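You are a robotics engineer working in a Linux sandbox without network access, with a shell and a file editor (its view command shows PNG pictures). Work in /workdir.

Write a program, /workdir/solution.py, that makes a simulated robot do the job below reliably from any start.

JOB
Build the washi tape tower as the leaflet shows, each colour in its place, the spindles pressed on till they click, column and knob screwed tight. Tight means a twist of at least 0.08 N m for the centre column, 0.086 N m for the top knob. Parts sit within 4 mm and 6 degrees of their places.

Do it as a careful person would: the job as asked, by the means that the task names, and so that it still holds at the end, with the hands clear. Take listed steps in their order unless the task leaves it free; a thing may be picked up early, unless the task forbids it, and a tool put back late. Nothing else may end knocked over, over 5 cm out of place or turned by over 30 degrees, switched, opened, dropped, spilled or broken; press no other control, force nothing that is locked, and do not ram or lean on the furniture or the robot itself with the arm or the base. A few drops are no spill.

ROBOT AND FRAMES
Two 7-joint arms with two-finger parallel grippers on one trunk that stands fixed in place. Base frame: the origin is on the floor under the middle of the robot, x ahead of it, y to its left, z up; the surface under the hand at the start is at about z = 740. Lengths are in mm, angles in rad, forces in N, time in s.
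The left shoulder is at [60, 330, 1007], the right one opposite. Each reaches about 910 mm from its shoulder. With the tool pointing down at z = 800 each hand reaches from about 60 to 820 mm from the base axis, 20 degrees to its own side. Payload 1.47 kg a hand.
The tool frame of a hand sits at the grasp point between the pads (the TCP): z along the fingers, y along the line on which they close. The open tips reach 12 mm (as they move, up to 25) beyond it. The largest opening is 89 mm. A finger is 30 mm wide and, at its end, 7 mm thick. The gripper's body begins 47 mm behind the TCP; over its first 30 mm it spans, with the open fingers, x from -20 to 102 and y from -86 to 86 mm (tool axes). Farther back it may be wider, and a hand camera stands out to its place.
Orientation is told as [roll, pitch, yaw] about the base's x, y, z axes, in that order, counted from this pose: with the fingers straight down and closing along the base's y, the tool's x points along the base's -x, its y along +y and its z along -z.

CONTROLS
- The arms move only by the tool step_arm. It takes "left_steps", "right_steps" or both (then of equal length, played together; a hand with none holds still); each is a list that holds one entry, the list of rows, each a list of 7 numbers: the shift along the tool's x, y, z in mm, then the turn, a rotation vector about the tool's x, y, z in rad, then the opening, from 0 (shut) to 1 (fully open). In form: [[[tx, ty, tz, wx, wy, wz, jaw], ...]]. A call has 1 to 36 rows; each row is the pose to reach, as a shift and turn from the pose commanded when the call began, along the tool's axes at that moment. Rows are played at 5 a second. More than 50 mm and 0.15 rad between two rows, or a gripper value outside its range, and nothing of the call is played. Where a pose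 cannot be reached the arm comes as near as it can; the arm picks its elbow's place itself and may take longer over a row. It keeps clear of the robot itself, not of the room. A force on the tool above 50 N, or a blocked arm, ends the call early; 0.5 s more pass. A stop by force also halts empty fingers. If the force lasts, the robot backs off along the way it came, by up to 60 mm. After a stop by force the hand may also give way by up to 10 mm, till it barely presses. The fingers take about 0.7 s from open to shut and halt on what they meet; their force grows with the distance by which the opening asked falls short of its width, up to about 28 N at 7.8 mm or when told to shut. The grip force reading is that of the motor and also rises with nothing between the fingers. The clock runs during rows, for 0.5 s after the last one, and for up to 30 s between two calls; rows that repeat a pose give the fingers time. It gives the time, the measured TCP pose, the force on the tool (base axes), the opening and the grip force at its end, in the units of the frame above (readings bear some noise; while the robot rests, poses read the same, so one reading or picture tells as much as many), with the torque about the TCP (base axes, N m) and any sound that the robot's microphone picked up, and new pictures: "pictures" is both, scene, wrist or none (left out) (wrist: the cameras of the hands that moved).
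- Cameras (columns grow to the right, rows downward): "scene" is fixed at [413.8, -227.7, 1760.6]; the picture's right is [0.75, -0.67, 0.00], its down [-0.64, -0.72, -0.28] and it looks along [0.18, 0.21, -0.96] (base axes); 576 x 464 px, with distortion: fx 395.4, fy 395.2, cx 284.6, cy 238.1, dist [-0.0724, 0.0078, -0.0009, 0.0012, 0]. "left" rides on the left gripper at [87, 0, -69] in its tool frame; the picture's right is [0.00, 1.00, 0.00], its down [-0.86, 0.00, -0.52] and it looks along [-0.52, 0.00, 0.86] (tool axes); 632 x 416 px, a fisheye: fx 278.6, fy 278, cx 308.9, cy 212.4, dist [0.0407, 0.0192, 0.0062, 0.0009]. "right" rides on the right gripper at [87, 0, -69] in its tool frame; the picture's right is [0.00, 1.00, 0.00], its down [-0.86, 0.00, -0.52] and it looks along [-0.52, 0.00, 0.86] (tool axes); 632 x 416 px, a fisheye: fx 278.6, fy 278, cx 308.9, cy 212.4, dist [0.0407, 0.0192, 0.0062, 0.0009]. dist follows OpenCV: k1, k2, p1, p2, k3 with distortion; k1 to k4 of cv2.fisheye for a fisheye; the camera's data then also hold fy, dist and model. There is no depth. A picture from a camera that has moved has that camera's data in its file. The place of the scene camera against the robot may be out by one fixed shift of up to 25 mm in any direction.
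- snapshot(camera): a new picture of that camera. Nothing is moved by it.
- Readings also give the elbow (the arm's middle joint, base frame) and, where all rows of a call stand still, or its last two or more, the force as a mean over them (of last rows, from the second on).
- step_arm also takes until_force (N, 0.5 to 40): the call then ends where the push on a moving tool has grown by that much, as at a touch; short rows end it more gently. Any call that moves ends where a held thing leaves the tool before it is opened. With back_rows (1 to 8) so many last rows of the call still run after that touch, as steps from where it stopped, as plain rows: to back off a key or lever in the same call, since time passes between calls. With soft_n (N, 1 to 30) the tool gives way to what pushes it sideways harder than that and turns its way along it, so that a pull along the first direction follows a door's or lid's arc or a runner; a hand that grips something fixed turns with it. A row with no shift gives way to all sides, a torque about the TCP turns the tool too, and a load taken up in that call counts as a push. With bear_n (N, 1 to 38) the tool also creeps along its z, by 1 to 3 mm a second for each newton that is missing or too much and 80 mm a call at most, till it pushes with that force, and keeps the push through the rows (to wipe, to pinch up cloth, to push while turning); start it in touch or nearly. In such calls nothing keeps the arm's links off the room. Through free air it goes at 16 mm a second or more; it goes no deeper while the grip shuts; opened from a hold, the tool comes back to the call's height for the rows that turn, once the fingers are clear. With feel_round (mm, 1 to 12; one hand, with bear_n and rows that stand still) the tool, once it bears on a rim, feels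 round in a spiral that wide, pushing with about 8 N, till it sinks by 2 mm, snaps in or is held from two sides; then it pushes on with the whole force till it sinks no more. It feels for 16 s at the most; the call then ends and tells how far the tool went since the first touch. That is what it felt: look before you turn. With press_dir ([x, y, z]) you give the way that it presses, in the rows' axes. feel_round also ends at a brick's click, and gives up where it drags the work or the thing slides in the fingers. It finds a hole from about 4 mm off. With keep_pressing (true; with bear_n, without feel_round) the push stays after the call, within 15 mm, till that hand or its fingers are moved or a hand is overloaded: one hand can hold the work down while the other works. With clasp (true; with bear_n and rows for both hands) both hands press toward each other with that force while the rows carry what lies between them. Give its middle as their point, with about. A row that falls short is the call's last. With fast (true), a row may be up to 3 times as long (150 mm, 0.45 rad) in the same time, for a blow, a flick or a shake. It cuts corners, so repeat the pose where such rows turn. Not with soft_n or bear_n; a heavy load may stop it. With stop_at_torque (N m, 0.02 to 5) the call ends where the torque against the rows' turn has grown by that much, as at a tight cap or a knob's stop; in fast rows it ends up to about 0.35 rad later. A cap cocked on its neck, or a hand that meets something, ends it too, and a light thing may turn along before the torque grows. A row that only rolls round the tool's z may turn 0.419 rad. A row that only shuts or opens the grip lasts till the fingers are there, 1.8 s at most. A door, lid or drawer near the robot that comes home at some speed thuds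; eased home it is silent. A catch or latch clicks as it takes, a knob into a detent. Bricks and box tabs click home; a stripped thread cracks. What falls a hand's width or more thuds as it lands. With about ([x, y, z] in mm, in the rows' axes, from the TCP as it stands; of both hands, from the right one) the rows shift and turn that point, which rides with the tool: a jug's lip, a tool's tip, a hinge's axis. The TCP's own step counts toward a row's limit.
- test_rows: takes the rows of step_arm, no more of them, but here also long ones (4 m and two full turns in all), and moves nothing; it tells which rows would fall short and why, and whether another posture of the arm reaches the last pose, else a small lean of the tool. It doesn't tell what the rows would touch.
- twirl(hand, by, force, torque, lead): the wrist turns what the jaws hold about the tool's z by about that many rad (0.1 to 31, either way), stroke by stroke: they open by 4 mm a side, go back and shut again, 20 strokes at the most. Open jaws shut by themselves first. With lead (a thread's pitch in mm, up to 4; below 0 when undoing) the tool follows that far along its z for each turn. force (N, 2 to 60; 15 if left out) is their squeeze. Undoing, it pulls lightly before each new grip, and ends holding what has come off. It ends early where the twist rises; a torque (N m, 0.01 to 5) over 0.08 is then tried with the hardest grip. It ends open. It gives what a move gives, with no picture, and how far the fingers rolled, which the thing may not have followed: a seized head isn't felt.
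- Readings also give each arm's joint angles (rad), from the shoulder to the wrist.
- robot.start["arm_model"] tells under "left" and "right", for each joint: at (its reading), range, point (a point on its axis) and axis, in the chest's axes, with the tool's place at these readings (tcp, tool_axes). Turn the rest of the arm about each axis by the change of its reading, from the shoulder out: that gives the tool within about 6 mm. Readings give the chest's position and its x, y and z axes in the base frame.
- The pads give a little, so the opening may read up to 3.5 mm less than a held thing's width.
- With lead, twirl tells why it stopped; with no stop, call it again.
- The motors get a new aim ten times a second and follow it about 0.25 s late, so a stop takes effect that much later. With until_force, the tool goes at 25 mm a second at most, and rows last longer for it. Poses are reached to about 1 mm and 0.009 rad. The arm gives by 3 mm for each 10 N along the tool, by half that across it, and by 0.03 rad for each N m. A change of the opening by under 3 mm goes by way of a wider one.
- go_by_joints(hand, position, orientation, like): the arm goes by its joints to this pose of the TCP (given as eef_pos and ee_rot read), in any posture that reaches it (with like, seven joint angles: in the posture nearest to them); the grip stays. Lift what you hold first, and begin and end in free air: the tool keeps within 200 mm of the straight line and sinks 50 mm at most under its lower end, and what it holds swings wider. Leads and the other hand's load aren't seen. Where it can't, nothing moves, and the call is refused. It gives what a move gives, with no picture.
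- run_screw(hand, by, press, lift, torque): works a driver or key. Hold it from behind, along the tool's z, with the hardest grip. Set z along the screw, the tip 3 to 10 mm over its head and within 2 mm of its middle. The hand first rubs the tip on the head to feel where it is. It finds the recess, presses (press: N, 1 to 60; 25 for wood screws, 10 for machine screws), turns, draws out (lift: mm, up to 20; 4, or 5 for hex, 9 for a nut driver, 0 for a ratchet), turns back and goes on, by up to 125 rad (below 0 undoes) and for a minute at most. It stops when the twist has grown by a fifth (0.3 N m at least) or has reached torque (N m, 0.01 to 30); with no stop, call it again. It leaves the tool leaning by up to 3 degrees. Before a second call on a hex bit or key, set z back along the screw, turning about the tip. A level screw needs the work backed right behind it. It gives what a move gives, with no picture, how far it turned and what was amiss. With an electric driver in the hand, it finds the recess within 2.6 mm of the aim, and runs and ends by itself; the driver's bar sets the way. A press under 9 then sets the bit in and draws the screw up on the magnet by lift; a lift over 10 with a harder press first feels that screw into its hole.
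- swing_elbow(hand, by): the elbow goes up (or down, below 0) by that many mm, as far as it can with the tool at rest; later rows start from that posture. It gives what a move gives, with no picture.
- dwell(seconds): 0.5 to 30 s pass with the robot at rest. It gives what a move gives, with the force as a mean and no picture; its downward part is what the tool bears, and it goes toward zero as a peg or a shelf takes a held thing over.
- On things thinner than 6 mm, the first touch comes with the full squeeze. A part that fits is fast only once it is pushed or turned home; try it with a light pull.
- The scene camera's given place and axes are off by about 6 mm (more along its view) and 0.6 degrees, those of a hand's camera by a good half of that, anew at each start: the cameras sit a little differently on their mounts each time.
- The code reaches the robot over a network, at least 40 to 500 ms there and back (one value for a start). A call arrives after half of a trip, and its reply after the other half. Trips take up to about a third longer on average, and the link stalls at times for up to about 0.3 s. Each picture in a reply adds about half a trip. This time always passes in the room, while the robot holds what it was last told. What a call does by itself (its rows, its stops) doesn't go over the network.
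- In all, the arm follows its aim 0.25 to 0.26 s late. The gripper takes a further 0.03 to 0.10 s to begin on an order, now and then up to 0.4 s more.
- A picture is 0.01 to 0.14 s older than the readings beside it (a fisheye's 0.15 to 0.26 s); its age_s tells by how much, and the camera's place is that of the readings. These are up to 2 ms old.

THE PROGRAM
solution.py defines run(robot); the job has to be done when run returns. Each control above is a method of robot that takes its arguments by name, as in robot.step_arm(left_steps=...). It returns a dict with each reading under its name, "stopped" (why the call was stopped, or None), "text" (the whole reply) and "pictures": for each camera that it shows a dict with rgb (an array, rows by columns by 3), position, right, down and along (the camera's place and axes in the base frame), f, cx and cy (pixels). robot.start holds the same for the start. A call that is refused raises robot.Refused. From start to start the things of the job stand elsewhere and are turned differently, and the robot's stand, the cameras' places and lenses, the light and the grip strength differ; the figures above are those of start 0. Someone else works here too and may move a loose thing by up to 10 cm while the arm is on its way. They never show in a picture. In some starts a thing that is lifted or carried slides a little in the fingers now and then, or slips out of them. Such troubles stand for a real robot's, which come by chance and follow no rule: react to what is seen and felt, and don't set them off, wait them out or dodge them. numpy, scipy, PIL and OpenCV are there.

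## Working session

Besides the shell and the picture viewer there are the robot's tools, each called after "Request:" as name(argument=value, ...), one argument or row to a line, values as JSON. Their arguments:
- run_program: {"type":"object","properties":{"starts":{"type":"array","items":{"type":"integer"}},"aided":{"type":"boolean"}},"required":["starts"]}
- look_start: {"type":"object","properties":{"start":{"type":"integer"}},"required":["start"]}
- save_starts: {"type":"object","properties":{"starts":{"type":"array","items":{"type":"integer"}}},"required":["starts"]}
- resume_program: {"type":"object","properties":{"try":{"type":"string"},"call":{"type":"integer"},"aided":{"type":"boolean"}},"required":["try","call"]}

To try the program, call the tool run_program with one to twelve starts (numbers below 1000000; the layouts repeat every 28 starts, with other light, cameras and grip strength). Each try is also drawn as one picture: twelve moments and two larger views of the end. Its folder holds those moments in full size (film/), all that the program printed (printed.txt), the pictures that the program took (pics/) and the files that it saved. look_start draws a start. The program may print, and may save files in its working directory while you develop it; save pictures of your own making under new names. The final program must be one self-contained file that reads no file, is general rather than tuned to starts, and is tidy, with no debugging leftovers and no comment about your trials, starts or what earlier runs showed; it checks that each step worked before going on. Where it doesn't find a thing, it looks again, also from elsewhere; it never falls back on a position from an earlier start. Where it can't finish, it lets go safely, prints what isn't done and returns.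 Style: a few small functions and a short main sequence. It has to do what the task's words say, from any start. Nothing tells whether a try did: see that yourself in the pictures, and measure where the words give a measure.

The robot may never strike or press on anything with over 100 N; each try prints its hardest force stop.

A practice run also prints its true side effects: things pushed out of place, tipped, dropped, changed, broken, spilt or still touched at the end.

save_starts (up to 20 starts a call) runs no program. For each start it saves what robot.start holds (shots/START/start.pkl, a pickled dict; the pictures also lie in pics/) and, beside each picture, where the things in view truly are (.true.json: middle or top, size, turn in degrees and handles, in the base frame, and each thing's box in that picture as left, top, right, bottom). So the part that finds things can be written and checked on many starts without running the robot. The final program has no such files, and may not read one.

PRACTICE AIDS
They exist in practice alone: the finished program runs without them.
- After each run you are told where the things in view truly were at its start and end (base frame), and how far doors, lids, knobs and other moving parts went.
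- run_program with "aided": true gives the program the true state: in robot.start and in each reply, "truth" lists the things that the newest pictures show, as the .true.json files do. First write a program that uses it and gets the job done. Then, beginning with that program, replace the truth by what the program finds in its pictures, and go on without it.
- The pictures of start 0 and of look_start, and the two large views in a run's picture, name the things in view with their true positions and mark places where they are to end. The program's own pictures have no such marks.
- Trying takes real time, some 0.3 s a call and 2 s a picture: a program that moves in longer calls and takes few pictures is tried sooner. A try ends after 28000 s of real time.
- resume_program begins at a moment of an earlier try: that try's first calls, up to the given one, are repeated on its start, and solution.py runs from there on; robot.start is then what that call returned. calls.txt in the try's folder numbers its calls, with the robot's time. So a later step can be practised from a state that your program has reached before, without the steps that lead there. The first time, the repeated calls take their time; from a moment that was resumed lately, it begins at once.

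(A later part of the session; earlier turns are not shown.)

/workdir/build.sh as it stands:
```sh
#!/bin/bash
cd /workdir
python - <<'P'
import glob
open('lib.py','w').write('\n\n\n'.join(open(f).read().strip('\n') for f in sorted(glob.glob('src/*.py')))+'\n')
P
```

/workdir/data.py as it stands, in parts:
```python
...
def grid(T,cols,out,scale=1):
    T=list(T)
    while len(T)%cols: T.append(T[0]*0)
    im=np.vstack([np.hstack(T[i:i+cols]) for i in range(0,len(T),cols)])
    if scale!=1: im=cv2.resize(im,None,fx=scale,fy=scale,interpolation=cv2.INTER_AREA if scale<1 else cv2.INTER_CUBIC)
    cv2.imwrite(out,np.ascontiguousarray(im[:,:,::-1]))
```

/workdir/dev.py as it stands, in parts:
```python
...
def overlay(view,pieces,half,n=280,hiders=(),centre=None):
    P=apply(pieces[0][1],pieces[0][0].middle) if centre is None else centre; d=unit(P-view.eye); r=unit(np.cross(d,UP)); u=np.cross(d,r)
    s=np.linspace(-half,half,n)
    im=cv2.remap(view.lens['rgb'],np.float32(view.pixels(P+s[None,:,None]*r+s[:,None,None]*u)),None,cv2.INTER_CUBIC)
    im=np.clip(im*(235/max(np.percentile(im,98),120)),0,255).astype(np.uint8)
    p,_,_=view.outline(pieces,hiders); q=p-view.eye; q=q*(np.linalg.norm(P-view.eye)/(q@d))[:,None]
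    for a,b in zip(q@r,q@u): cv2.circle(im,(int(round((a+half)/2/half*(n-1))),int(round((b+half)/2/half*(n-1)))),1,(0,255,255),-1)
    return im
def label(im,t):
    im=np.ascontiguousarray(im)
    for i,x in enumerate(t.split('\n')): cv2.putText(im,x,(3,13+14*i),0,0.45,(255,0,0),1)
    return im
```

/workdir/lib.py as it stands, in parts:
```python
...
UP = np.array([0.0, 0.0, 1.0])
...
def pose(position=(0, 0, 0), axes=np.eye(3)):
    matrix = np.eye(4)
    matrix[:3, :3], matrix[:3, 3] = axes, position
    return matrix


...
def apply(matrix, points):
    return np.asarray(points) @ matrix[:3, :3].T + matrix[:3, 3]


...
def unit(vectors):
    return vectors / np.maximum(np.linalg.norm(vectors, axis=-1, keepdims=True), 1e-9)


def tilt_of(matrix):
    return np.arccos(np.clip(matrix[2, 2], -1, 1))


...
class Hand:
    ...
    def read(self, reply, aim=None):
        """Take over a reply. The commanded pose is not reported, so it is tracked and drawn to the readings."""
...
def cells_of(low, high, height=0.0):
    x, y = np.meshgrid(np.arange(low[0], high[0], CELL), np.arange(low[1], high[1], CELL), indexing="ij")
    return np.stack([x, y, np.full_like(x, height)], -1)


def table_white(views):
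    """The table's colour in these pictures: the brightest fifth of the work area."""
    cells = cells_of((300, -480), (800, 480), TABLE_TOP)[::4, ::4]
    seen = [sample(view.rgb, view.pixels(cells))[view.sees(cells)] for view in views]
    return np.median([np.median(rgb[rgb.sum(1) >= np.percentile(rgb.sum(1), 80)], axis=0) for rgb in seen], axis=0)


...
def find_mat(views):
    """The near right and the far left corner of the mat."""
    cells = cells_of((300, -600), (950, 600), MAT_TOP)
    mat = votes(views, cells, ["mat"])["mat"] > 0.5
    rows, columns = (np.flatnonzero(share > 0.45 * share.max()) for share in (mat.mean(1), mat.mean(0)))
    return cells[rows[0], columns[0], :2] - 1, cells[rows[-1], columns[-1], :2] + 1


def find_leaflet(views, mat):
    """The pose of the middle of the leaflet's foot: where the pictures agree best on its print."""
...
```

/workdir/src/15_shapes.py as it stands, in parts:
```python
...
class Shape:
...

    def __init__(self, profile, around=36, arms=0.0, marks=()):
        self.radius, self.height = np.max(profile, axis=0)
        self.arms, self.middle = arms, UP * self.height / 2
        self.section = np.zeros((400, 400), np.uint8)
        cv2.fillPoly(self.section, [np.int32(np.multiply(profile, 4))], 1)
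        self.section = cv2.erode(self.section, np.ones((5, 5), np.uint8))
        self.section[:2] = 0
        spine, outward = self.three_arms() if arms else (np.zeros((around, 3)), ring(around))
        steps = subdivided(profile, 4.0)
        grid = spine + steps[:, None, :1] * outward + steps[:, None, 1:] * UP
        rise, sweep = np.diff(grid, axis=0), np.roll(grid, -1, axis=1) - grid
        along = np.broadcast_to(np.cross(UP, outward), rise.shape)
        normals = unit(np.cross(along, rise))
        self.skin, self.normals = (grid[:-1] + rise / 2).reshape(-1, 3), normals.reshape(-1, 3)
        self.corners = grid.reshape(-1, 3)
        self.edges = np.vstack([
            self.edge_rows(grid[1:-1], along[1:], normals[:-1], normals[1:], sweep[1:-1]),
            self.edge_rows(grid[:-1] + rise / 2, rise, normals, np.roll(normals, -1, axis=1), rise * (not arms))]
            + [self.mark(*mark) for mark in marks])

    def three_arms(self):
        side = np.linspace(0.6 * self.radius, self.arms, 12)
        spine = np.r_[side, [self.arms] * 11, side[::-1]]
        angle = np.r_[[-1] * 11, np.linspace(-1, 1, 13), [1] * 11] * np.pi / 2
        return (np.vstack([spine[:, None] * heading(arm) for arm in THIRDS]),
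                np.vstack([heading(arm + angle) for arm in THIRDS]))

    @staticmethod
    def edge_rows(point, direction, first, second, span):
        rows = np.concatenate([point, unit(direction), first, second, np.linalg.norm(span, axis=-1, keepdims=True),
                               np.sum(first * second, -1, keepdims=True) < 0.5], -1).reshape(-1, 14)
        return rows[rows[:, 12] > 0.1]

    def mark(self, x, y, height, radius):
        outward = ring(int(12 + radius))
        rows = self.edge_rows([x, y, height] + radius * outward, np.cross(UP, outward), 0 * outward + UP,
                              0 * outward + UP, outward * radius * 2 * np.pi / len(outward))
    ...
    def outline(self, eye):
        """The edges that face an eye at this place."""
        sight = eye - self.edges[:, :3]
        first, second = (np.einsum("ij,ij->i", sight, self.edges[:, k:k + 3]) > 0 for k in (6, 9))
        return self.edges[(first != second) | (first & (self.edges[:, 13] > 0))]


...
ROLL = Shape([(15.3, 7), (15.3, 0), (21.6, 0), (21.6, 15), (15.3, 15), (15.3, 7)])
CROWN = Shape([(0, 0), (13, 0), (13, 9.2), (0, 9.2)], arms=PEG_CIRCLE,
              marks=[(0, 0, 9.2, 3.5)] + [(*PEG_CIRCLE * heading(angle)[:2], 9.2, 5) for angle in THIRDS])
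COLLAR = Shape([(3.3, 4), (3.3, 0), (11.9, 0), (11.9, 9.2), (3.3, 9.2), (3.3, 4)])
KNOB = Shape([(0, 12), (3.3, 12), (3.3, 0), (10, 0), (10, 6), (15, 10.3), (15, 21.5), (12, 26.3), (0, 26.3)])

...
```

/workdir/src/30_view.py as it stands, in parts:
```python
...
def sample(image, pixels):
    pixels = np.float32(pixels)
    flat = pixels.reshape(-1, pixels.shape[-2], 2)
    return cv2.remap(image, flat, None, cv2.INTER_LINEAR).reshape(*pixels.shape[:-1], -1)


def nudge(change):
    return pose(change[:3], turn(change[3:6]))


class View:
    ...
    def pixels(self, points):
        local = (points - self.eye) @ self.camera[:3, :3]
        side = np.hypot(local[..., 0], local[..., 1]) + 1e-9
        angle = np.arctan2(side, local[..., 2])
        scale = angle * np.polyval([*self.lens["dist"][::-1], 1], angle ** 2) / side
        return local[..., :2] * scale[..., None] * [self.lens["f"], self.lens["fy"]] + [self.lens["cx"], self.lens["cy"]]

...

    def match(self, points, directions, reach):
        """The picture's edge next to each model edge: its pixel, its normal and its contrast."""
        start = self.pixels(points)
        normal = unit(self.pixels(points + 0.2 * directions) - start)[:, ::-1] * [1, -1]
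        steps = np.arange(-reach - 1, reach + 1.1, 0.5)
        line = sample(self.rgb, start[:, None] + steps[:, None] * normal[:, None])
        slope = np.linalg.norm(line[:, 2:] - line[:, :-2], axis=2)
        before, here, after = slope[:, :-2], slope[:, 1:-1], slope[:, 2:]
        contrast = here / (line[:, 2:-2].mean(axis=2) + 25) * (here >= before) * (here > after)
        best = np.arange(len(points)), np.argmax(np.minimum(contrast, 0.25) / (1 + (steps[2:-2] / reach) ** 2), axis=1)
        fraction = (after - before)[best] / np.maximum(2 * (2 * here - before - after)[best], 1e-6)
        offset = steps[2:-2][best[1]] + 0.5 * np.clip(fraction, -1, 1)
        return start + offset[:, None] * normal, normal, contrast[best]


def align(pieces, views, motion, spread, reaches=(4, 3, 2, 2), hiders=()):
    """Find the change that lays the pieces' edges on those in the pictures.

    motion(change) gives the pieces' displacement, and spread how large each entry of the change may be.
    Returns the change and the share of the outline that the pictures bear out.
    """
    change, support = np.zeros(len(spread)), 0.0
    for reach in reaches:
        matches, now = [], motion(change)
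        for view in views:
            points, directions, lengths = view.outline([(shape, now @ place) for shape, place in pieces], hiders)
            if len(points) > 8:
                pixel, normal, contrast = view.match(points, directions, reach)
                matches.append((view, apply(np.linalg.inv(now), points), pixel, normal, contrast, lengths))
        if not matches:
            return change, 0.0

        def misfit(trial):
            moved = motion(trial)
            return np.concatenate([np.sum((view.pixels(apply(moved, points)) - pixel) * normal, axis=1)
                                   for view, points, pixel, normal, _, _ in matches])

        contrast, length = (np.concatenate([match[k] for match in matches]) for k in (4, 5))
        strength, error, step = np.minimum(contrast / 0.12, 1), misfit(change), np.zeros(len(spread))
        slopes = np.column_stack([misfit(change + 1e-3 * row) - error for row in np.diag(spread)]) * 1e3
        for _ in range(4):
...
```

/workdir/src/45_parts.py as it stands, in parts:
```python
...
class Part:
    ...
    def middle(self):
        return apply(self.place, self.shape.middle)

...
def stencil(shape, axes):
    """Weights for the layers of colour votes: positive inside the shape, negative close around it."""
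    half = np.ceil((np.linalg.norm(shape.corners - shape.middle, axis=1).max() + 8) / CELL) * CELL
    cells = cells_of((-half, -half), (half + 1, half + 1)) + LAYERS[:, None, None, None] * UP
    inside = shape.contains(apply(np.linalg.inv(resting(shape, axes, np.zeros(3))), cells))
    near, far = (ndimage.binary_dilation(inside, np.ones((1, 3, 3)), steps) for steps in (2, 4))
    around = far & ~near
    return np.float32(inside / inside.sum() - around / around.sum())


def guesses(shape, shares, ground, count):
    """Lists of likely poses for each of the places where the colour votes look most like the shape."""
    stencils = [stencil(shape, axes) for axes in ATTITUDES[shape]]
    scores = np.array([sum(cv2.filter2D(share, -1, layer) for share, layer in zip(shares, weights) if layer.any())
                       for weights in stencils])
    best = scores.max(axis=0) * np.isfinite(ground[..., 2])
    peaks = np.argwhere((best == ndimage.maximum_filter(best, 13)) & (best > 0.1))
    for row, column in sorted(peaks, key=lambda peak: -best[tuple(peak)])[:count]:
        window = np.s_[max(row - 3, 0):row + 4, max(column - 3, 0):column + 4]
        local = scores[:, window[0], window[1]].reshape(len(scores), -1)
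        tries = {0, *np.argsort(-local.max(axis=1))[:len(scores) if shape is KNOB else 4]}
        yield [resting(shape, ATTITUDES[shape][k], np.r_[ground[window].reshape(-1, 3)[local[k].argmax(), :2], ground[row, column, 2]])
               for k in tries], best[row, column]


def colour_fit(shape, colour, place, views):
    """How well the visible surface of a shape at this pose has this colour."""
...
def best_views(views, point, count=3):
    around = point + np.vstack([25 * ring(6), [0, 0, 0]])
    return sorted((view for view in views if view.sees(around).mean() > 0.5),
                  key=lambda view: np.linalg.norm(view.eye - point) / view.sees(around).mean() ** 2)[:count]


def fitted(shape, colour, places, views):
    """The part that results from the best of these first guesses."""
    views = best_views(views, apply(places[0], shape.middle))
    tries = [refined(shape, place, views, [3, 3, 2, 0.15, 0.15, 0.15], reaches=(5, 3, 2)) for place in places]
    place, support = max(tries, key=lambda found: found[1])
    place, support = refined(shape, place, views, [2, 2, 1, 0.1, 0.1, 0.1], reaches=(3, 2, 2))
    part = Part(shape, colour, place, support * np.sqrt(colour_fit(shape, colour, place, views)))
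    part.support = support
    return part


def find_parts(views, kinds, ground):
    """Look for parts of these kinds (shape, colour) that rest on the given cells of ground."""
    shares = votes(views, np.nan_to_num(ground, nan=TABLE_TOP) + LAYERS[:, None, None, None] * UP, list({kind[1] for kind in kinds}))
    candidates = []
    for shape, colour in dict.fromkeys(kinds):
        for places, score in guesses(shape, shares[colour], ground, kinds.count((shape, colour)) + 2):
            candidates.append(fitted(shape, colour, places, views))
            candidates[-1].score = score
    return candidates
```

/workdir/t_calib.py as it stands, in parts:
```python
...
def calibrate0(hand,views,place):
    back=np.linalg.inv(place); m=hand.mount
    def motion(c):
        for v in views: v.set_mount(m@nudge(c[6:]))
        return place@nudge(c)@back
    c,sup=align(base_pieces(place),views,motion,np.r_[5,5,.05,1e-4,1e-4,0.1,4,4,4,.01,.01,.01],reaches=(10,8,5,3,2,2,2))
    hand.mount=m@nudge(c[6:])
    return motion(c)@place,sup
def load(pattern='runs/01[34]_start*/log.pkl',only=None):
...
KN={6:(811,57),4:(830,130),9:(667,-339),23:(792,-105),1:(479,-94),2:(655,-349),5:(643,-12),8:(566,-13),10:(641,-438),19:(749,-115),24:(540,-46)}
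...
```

View /workdir/view/a.png

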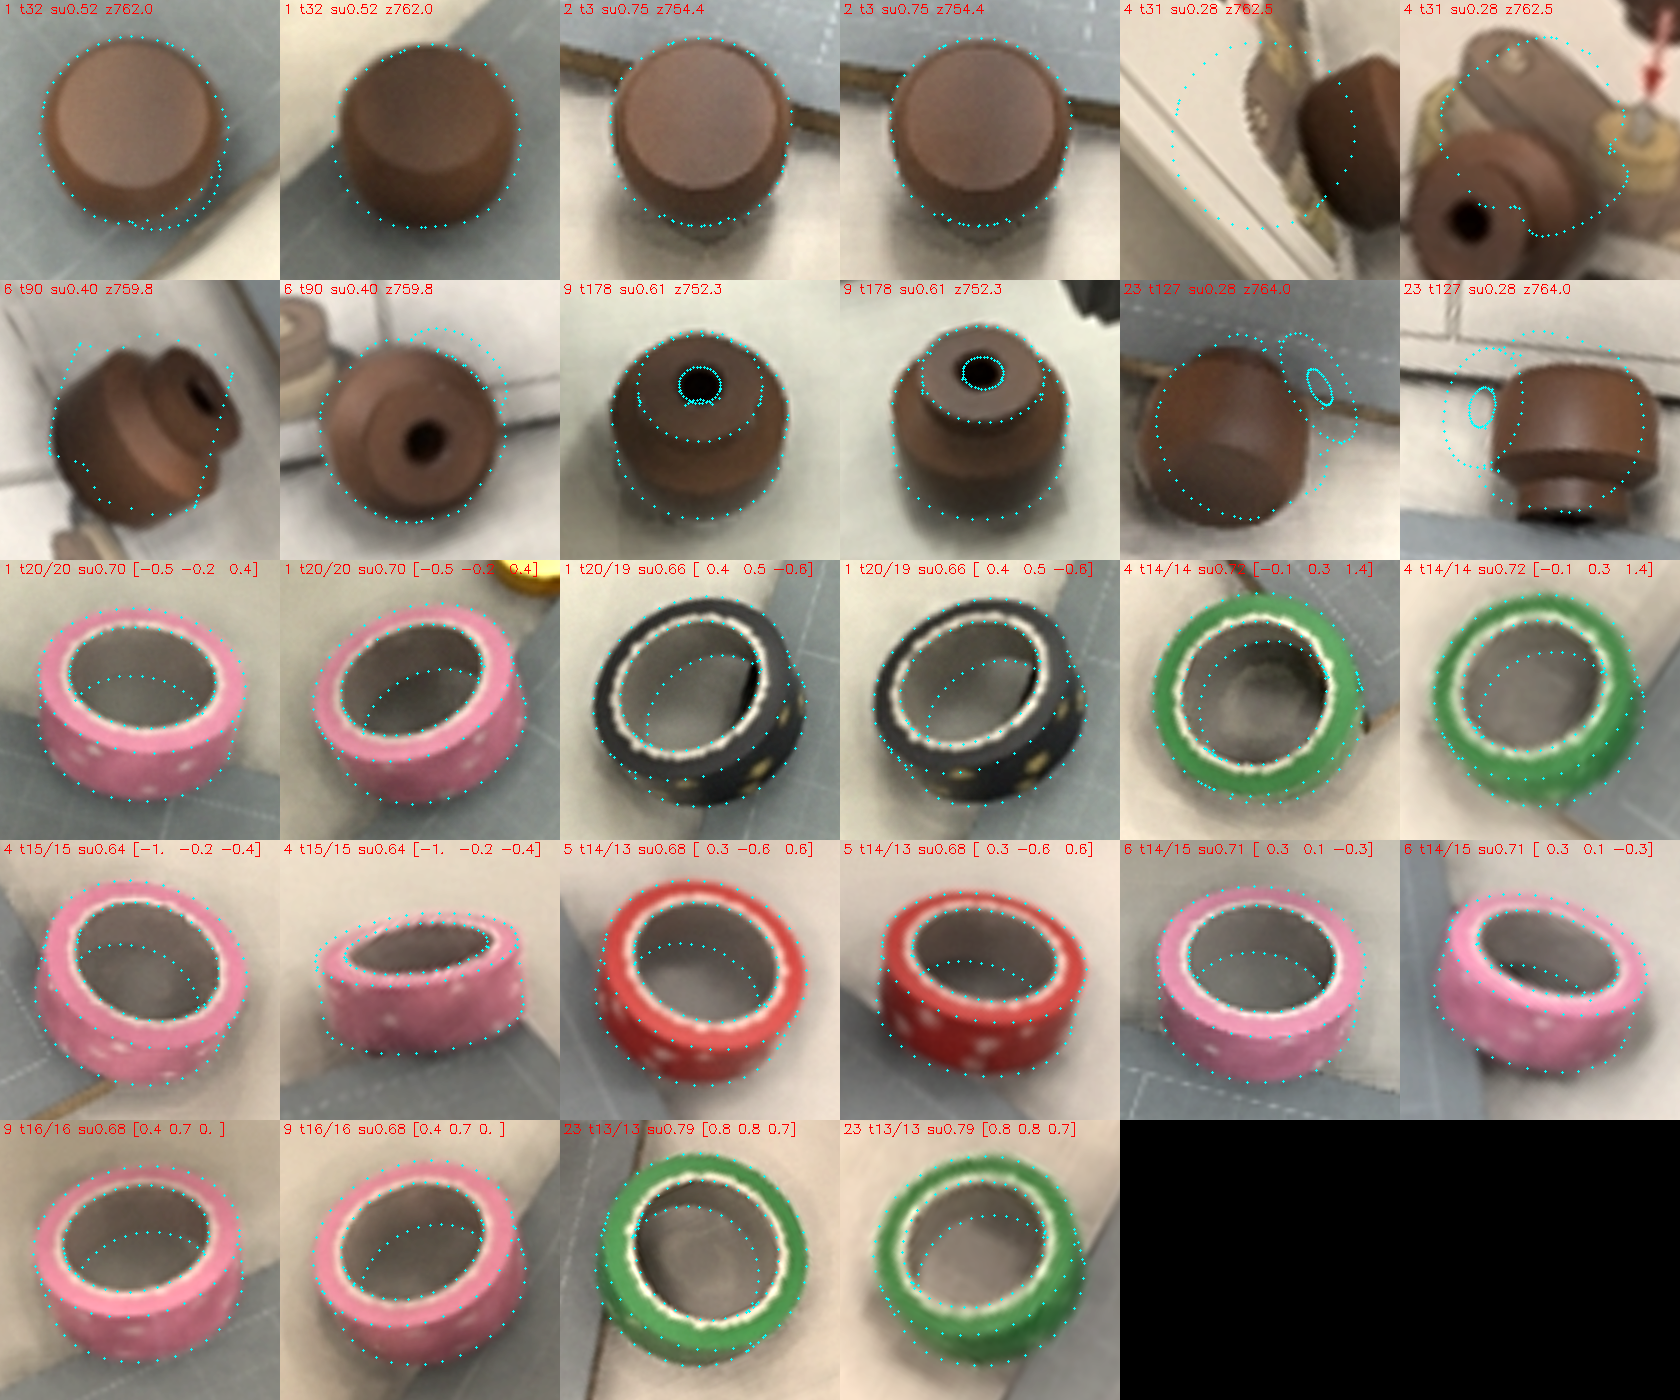

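```bash
cd /workdir && python - <<'E'
s=open('src/15_shapes.py').read()
s=s.replace("(10, 6), (15, 10.3), (15, 21.5), (12, 26.3), (0, 26.3)])","(10, 6), (14.8, 9), (14.8, 22.5), (12, 26), (0, 26)], crease=0.8)")
s=s.replace("arms=0.0, marks=()):","arms=0.0, marks=(), crease=0.5):")
s=s.replace('''    @staticmethod
    def edge_rows(point,''','''    def edge_rows(self, point,''').replace("keepdims=True) < 0.5]","keepdims=True) < self.crease]")
s=s.replace("self.arms, self.middle = arms, UP * self.height / 2","self.arms, self.crease, self.middle = arms, crease, UP * self.height / 2")
open('src/15_shapes.py','w').write(s)
s=open('src/30_view.py').read()
a=s.index('    def match(')
s=s[:a]+'''    def match(self, points, directions, reach):
        """The picture's edge next to each model edge: its pixel, its normal (per unit of reach) and its contrast."""
        start = self.pixels(points)
        normal = unit(self.pixels(points + 0.2 * directions) - start)[:, ::-1] * [1, -1]
        zoom = max(1.0, 0.8 * self.lens["f"] / np.linalg.norm(points[0] - self.eye))
        steps = np.arange(-int(2 * reach * zoom) - 2, int(2 * reach * zoom) + 3) / 2
        line = sample(self.rgb, start[:, None] + steps[:, None] * normal[:, None])
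        slope = np.linalg.norm(line[:, 2:] - line[:, :-2], axis=2)
        before, here, after = slope[:, :-2], slope[:, 1:-1], slope[:, 2:]
        contrast = here / (line[:, 2:-2].mean(axis=2) + 25) * (here >= before) * (here > after)
        best = np.arange(len(points)), np.argmax(np.minimum(contrast, 0.25) / (1 + (steps[2:-2] / steps[-3]) ** 2), axis=1)
        fraction = (after - before)[best] / np.maximum(2 * (2 * here - before - after)[best], 1e-6)
        offset = steps[2:-2][best[1]] + 0.5 * np.clip(fraction, -1, 1)
        return start + offset[:, None] * normal, normal / zoom, contrast[best]


def align(pieces, views, motion, spread, reaches=(4, 3, 2, 2), hiders=()):
    """Find the change that lays the pieces' edges on those in the pictures.

    motion(change) gives the pieces' displacement, and spread how large each entry of the change may be.
    Returns the change, the share of the outline that the pictures bear out, and that outline's length.
    """
    change = np.zeros(len(spread))
    for reach in reaches:
        matches, now = [], motion(change)
        for view in views:
            points, directions, lengths = view.outline([(shape, now @ place) for shape, place in pieces], hiders)
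            if len(points) > 8:
                pixel, normal, contrast = view.match(points, directions, reach)
                matches.append((view, apply(np.linalg.inv(now), points), pixel, normal, contrast, lengths))
        if not matches:
            return change, 0.0, 0.0

        def misfit(trial):
            moved = motion(trial)
            return np.concatenate([np.sum((view.pixels(apply(moved, points)) - pixel) * normal, axis=1)
                                   for view, points, pixel, normal, _, _ in matches])

        contrast, length = (np.concatenate([match[k] for match in matches]) for k in (4, 5))
        strength, error, step = np.minimum(contrast / 0.12, 1), misfit(change), np.zeros(len(spread))
        slopes = np.column_stack([misfit(change + 1e-3 * row) - error for row in np.diag(spread)]) * 1e3
        for _ in range(4):
            weight = strength / (1 + ((error + slopes @ step) / (0.3 * reach)) ** 2) ** 2
            step = -np.linalg.solve(slopes.T @ (weight[:, None] * slopes) + np.eye(len(spread)),
                                    slopes.T @ (weight * error) + change / spread)
        change = change + step * spread
    support = np.average(strength * np.exp(-((error + slopes @ step) / 0.8) ** 2), weights=length)
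    return change, support, length.sum()


def refined(shape, place, views, spread, axes=np.eye(3), **options):
    """The pose of one shape that fits the pictures, as align rates it; it shifts along and turns about these axes."""
    frame = pose(apply(place, shape.middle), axes)
    back = np.linalg.inv(frame)
    change, *rating = align([(shape, place)], views, lambda change: frame @ nudge(change) @ back, spread, **options)
    return frame @ nudge(change) @ back @ place, *rating
'''
open('src/30_view.py','w').write(s)
s=open('src/45_parts.py').read()
s=s.replace('''    around = far & ~near
''','''    around = far & ~near
    if shape is ROLL and axes[2, 2] > 0.5:
        around &= np.hypot(cells[..., 0], cells[..., 1]) < 15
''')
a=s.index('def fitted('); b=s.index('def find_parts')
s=s[:a]+'''def fitted(shape, colour, places, views):
    """The part that results from the best of these first guesses; standing level counts as most likely."""
    views = best_views(views, apply(places[0], shape.middle))

    def attempt(place, tilting, reaches):
        place, support, length = refined(shape, place, views, [3, 3, 2, tilting, tilting, 0.15], reaches=reaches)
        likely = np.sqrt(colour_fit(shape, colour, place, views))
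        return place, support * likely, (support - 0.25) * length * likely

    tries = sorted((attempt(place, 0.15, (5, 3, 2)) for place in places), key=lambda found: -found[2])
    free = max((attempt(found[0], 0.15, (3, 2, 2)) for found in tries[:3]), key=lambda found: found[2])
    level = attempt(places[0], 1e-4, (5, 3, 2, 2))
    part = Part(shape, colour, *(level if level[2] > 0.88 * free[2] else free)[:2])
    part.support = part.quality; part.dbg = (level[2], free[2], [(round(np.degrees(tilt_of(t[0]))), round(t[2])) for t in tries[:8]])
    return part


'''+s[b:]
s=s.replace("tries = {0, *np.argsort(-local.max(axis=1))[:len(scores) if shape is KNOB else 4]}","tries = np.argsort(-local.max(axis=1))[:len(scores) if shape is KNOB else 5]\n        tries = tries if shape is CROWN else dict.fromkeys([0, *tries])")
open('src/45_parts.py','w').write(s)
E
./build.sh; sed -i 's/c,sup=align(/c,sup,_=align(/' t_calib.py; cat > t_knob.py <<'E'
from t_find import *
def ground_of(mat,lf,p,low,high):
    G=cells_of(low,high,740); G[np.all((G[...,:2]>mat[0])&(G[...,:2]<mat[1]),-1),2]=749
    q=apply(np.linalg.inv(lf),G); G[((q[...,0]>8)&(abs(q[...,1])<210))|(np.linalg.norm((G-p[:3,3])[...,:2],axis=-1)<90),2]=np.nan
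    return G
def prepared(only=None):
    for s,L,H,T,p in load(only=only):
        V=[l['view'] for l in L if l['tag']=='survey']
        for h in H.values(): h.white=table_white([v for v in V if v.hand is h])
        f=f'view/ground{s}.pkl'
        if not glob.glob(f): mat=find_mat(V); pickle.dump((mat,find_leaflet([v for v in V if v.tool[0,3]>600],mat)),open(f,'wb'))
        yield (s,L,H,T,p,V,*pickle.load(open(f,'rb')))
if __name__=='__main__':
  I=[]
  for s,L,H,T,p,V,mat,lf in prepared(only=list(KN)):
    P=np.array([*KN[s],758.]); G=ground_of(mat,lf,p,P[:2]-70,P[:2]+70); C=best_views([l['view'] for l in L],P,2)
    for VV in(V,C[:1],C):
        k=max(find_parts(VV,[(KNOB,'dark wood')],G),key=lambda k:k.quality)
        print(s,len(VV),k.middle.round(1),k.place[:3,2].round(2),round(k.quality,2),np.round(k.dbg[:2]),k.dbg[2])
    I+=[label(overlay(v,[(KNOB,k.place)],24),f'{s} t{np.degrees(tilt_of(k.place)):.0f} q{k.quality:.2f} z{k.middle[2]:.1f}') for v in C]
  grid(I,6,'view/a.png')
E
python t_knob.py
```

```text
1 8 [480.  -91.7 760.9] [ 0. -0.  1.] 0.5 [223. 226.] [(1, 225), (19, 176), (19, 146), (173, 145), (27, 141), (26, 133), (139, 84), (83, 83)]
1 1 [480.2 -92.1 761.2] [0. 0. 1.] 0.46 [69. 69.] [(1, 71), (27, 40), (31, 29), (168, 28), (140, 25), (94, 24), (122, 22), (29, 21)]
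1 2 [480.2 -92.1 761.3] [0. 0. 1.] 0.46 [134. 135.] [(1, 139), (175, 45), (81, 43), (28, 38), (119, 38), (24, 34), (124, 29), (121, 22)]
2 8 [ 656.4 -347.3  753.6] [ 0.04 -0.22  0.97] 0.52 [161. 224.] [(27, 222), (10, 203), (22, 161), (28, 138), (91, 136), (32, 132), (170, 115), (84, 114)]
2 1 [ 656.2 -346.6  752.8] [-0.01  0.07  1.  ] 0.38 [42. 54.] [(30, 51), (3, 49), (103, 32), (26, 29), (84, 28), (93, 27), (130, 26), (176, 25)]
2 2 [ 656.  -346.3  751.9] [-0.08  0.04  1.  ] 0.39 [ 89. 108.] [(5, 105), (92, 71), (30, 69), (24, 61), (27, 57), (73, 51), (175, 51), (85, 46)]
4 8 [808.7 129.4 756.9] [ 0.85  0.   -0.53] 0.53 [130. 295.] [(122, 297), (36, 172), (26, 153), (25, 145), (135, 136), (75, 131), (122, 131), (28, 127)]
4 1 [804.4 126.2 756.3] [-0.21 -0.61 -0.76] 0.25 [-3. 14.] [(96, 12), (136, 9), (168, 7), (42, 6), (90, 6), (90, 5), (138, 3), (129, 0)]
4 2 [809.4 128.3 756.3] [-0.01  0.5   0.86] 0.3 [16. 62.] [(31, 64), (125, 59), (128, 49), (33, 37), (140, 33), (34, 32), (138, 30), (124, 27)]
5 8 [640.3  -9.  761.1] [ 0. -0.  1.] 0.49 [220. 217.] [(1, 214), (19, 162), (14, 141), (170, 133), (21, 127), (24, 125), (136, 83), (136, 82)]
5 1 [640.9  -7.6 767.5] [-0.34 -0.47 -0.81] 0.35 [-6. 42.] [(144, 35), (173, 32), (90, 21), (124, 20), (37, 19), (30, 18), (26, 15), (94, 14)]
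5 2 [639.8  -9.2 761. ] [ 0. -0.  1.] 0.53 [152. 156.] [(0, 150), (25, 43), (26, 42), (135, 39), (175, 33), (79, 27), (31, 22), (32, 22)]
6 8 [811.4  59.5 756.6] [ 0.79  0.01 -0.61] 0.5 [107. 267.] [(129, 263), (34, 154), (27, 146), (35, 130), (137, 123), (133, 121), (175, 118), (84, 118)]
6 1 [810.5  58.8 753.1] [ 0.79  0.01 -0.61] 0.48 [18. 90.] [(125, 71), (37, 53), (83, 44), (43, 31), (85, 28), (85, 24), (96, 20), (3, 18)]
6 2 [810.   59.4 758.5] [ 0.79  0.   -0.61] 0.43 [ 48. 150.] [(127, 152), (43, 72), (89, 52), (33, 50), (94, 45), (91, 43), (79, 43), (34, 43)]
8 8 [567.6 -15.9 759.6] [-0.  0.  1.] 0.41 [178. 188.] [(3, 183), (23, 105), (176, 100), (20, 100), (86, 79), (24, 77), (89, 69), (25, 69)]
8 1 [567.9 -16.2 761.4] [0. 0. 1.] 0.57 [91. 92.] [(0, 86), (30, 34), (93, 29), (31, 27), (29, 27), (173, 26), (124, 22), (34, 22)]
8 2 [567.9 -16.1 761.5] [-0. -0.  1.] 0.4 [113. 115.] [(1, 119), (28, 40), (33, 39), (27, 38), (96, 33), (127, 32), (30, 32), (137, 30)]
9 8 [ 665.  -335.   752.6] [-0. -0. -1.] 0.53 [147. 321.] [(180, 311), (25, 165), (2, 154), (125, 127), (83, 114), (133, 113), (24, 109), (92, 106)]
9 1 [ 665.1 -336.   752.5] [-0.02  0.01 -1.  ] 0.54 [ 41. 105.] [(178, 105), (2, 42), (100, 40), (30, 38), (134, 33), (89, 26), (139, 24), (35, 22)]
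9 2 [ 664.8 -335.6  752.2] [-0.02  0.01 -1.  ] 0.44 [ 53. 155.] [(179, 157), (4, 71), (141, 40), (86, 27), (129, 21), (85, 21), (32, 20), (93, 16)]
10 8 [ 638.  -438.8  753.2] [0. 0. 1.] 0.54 [240. 237.] [(1, 241), (17, 194), (170, 182), (22, 160), (22, 148), (25, 141), (91, 122), (76, 118)]
10 1 [ 638.  -439.4  752.3] [ 0. -0.  1.] 0.7 [112. 110.] [(1, 110), (123, 34), (30, 34), (30, 33), (131, 30), (87, 29), (127, 29), (34, 28)]
10 2 [ 638.  -439.5  751.9] [0. 0. 1.] 0.58 [172. 172.] [(0, 171), (174, 83), (23, 75), (25, 69), (27, 54), (126, 46), (124, 46), (37, 46)]
19 8 [ 746.5 -116.3  760.7] [-0.  0.  1.] 0.49 [225. 226.] [(1, 225), (20, 149), (19, 142), (172, 132), (28, 122), (23, 112), (90, 100), (87, 84)]
19 1 [ 746.2 -115.9  762.2] [0. 0. 1.] 0.44 [53. 55.] [(25, 56), (1, 55), (174, 46), (31, 30), (32, 30), (140, 27), (134, 20), (30, 17)]
19 2 [ 746.5 -115.9  761.8] [-0.  0.  1.] 0.45 [115. 121.] [(2, 110), (26, 69), (32, 60), (136, 53), (173, 42), (33, 40), (123, 36), (84, 32)]
23 8 [ 792.9 -111.3  755.2] [0.98 0.09 0.19] 0.37 [ 92. 157.] [(81, 154), (4, 107), (35, 106), (87, 93), (23, 90), (35, 89), (133, 84), (95, 82)]
23 1 [ 795.7 -110.5  753.5] [ 0. -0.  1.] 0.36 [39. 44.] [(30, 44), (85, 32), (27, 31), (27, 31), (8, 31), (32, 24), (134, 22), (91, 21)]
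23 2 [ 793.9 -110.9  756.5] [0.66 0.05 0.75] 0.36 [60. 96.] [(40, 76), (1, 71), (30, 71), (92, 55), (27, 52), (26, 51), (96, 39), (130, 30)]
24 8 [543.2 -51.6 760.5] [-0.01  0.02  1.  ] 0.52 [209. 239.] [(1, 229), (19, 165), (23, 120), (27, 118), (174, 117), (22, 117), (143, 89), (93, 87)]
24 1 [543.  -51.3 760.7] [0. 0. 1.] 0.52 [70. 72.] [(2, 73), (29, 50), (142, 37), (33, 30), (32, 28), (178, 26), (32, 23), (94, 21)]
24 2 [543.1 -51.3 760.8] [-0.  0.  1.] 0.54 [159. 156.] [(1, 156), (176, 74), (30, 54), (139, 38), (93, 30), (90, 30), (31, 30), (126, 23)]
```

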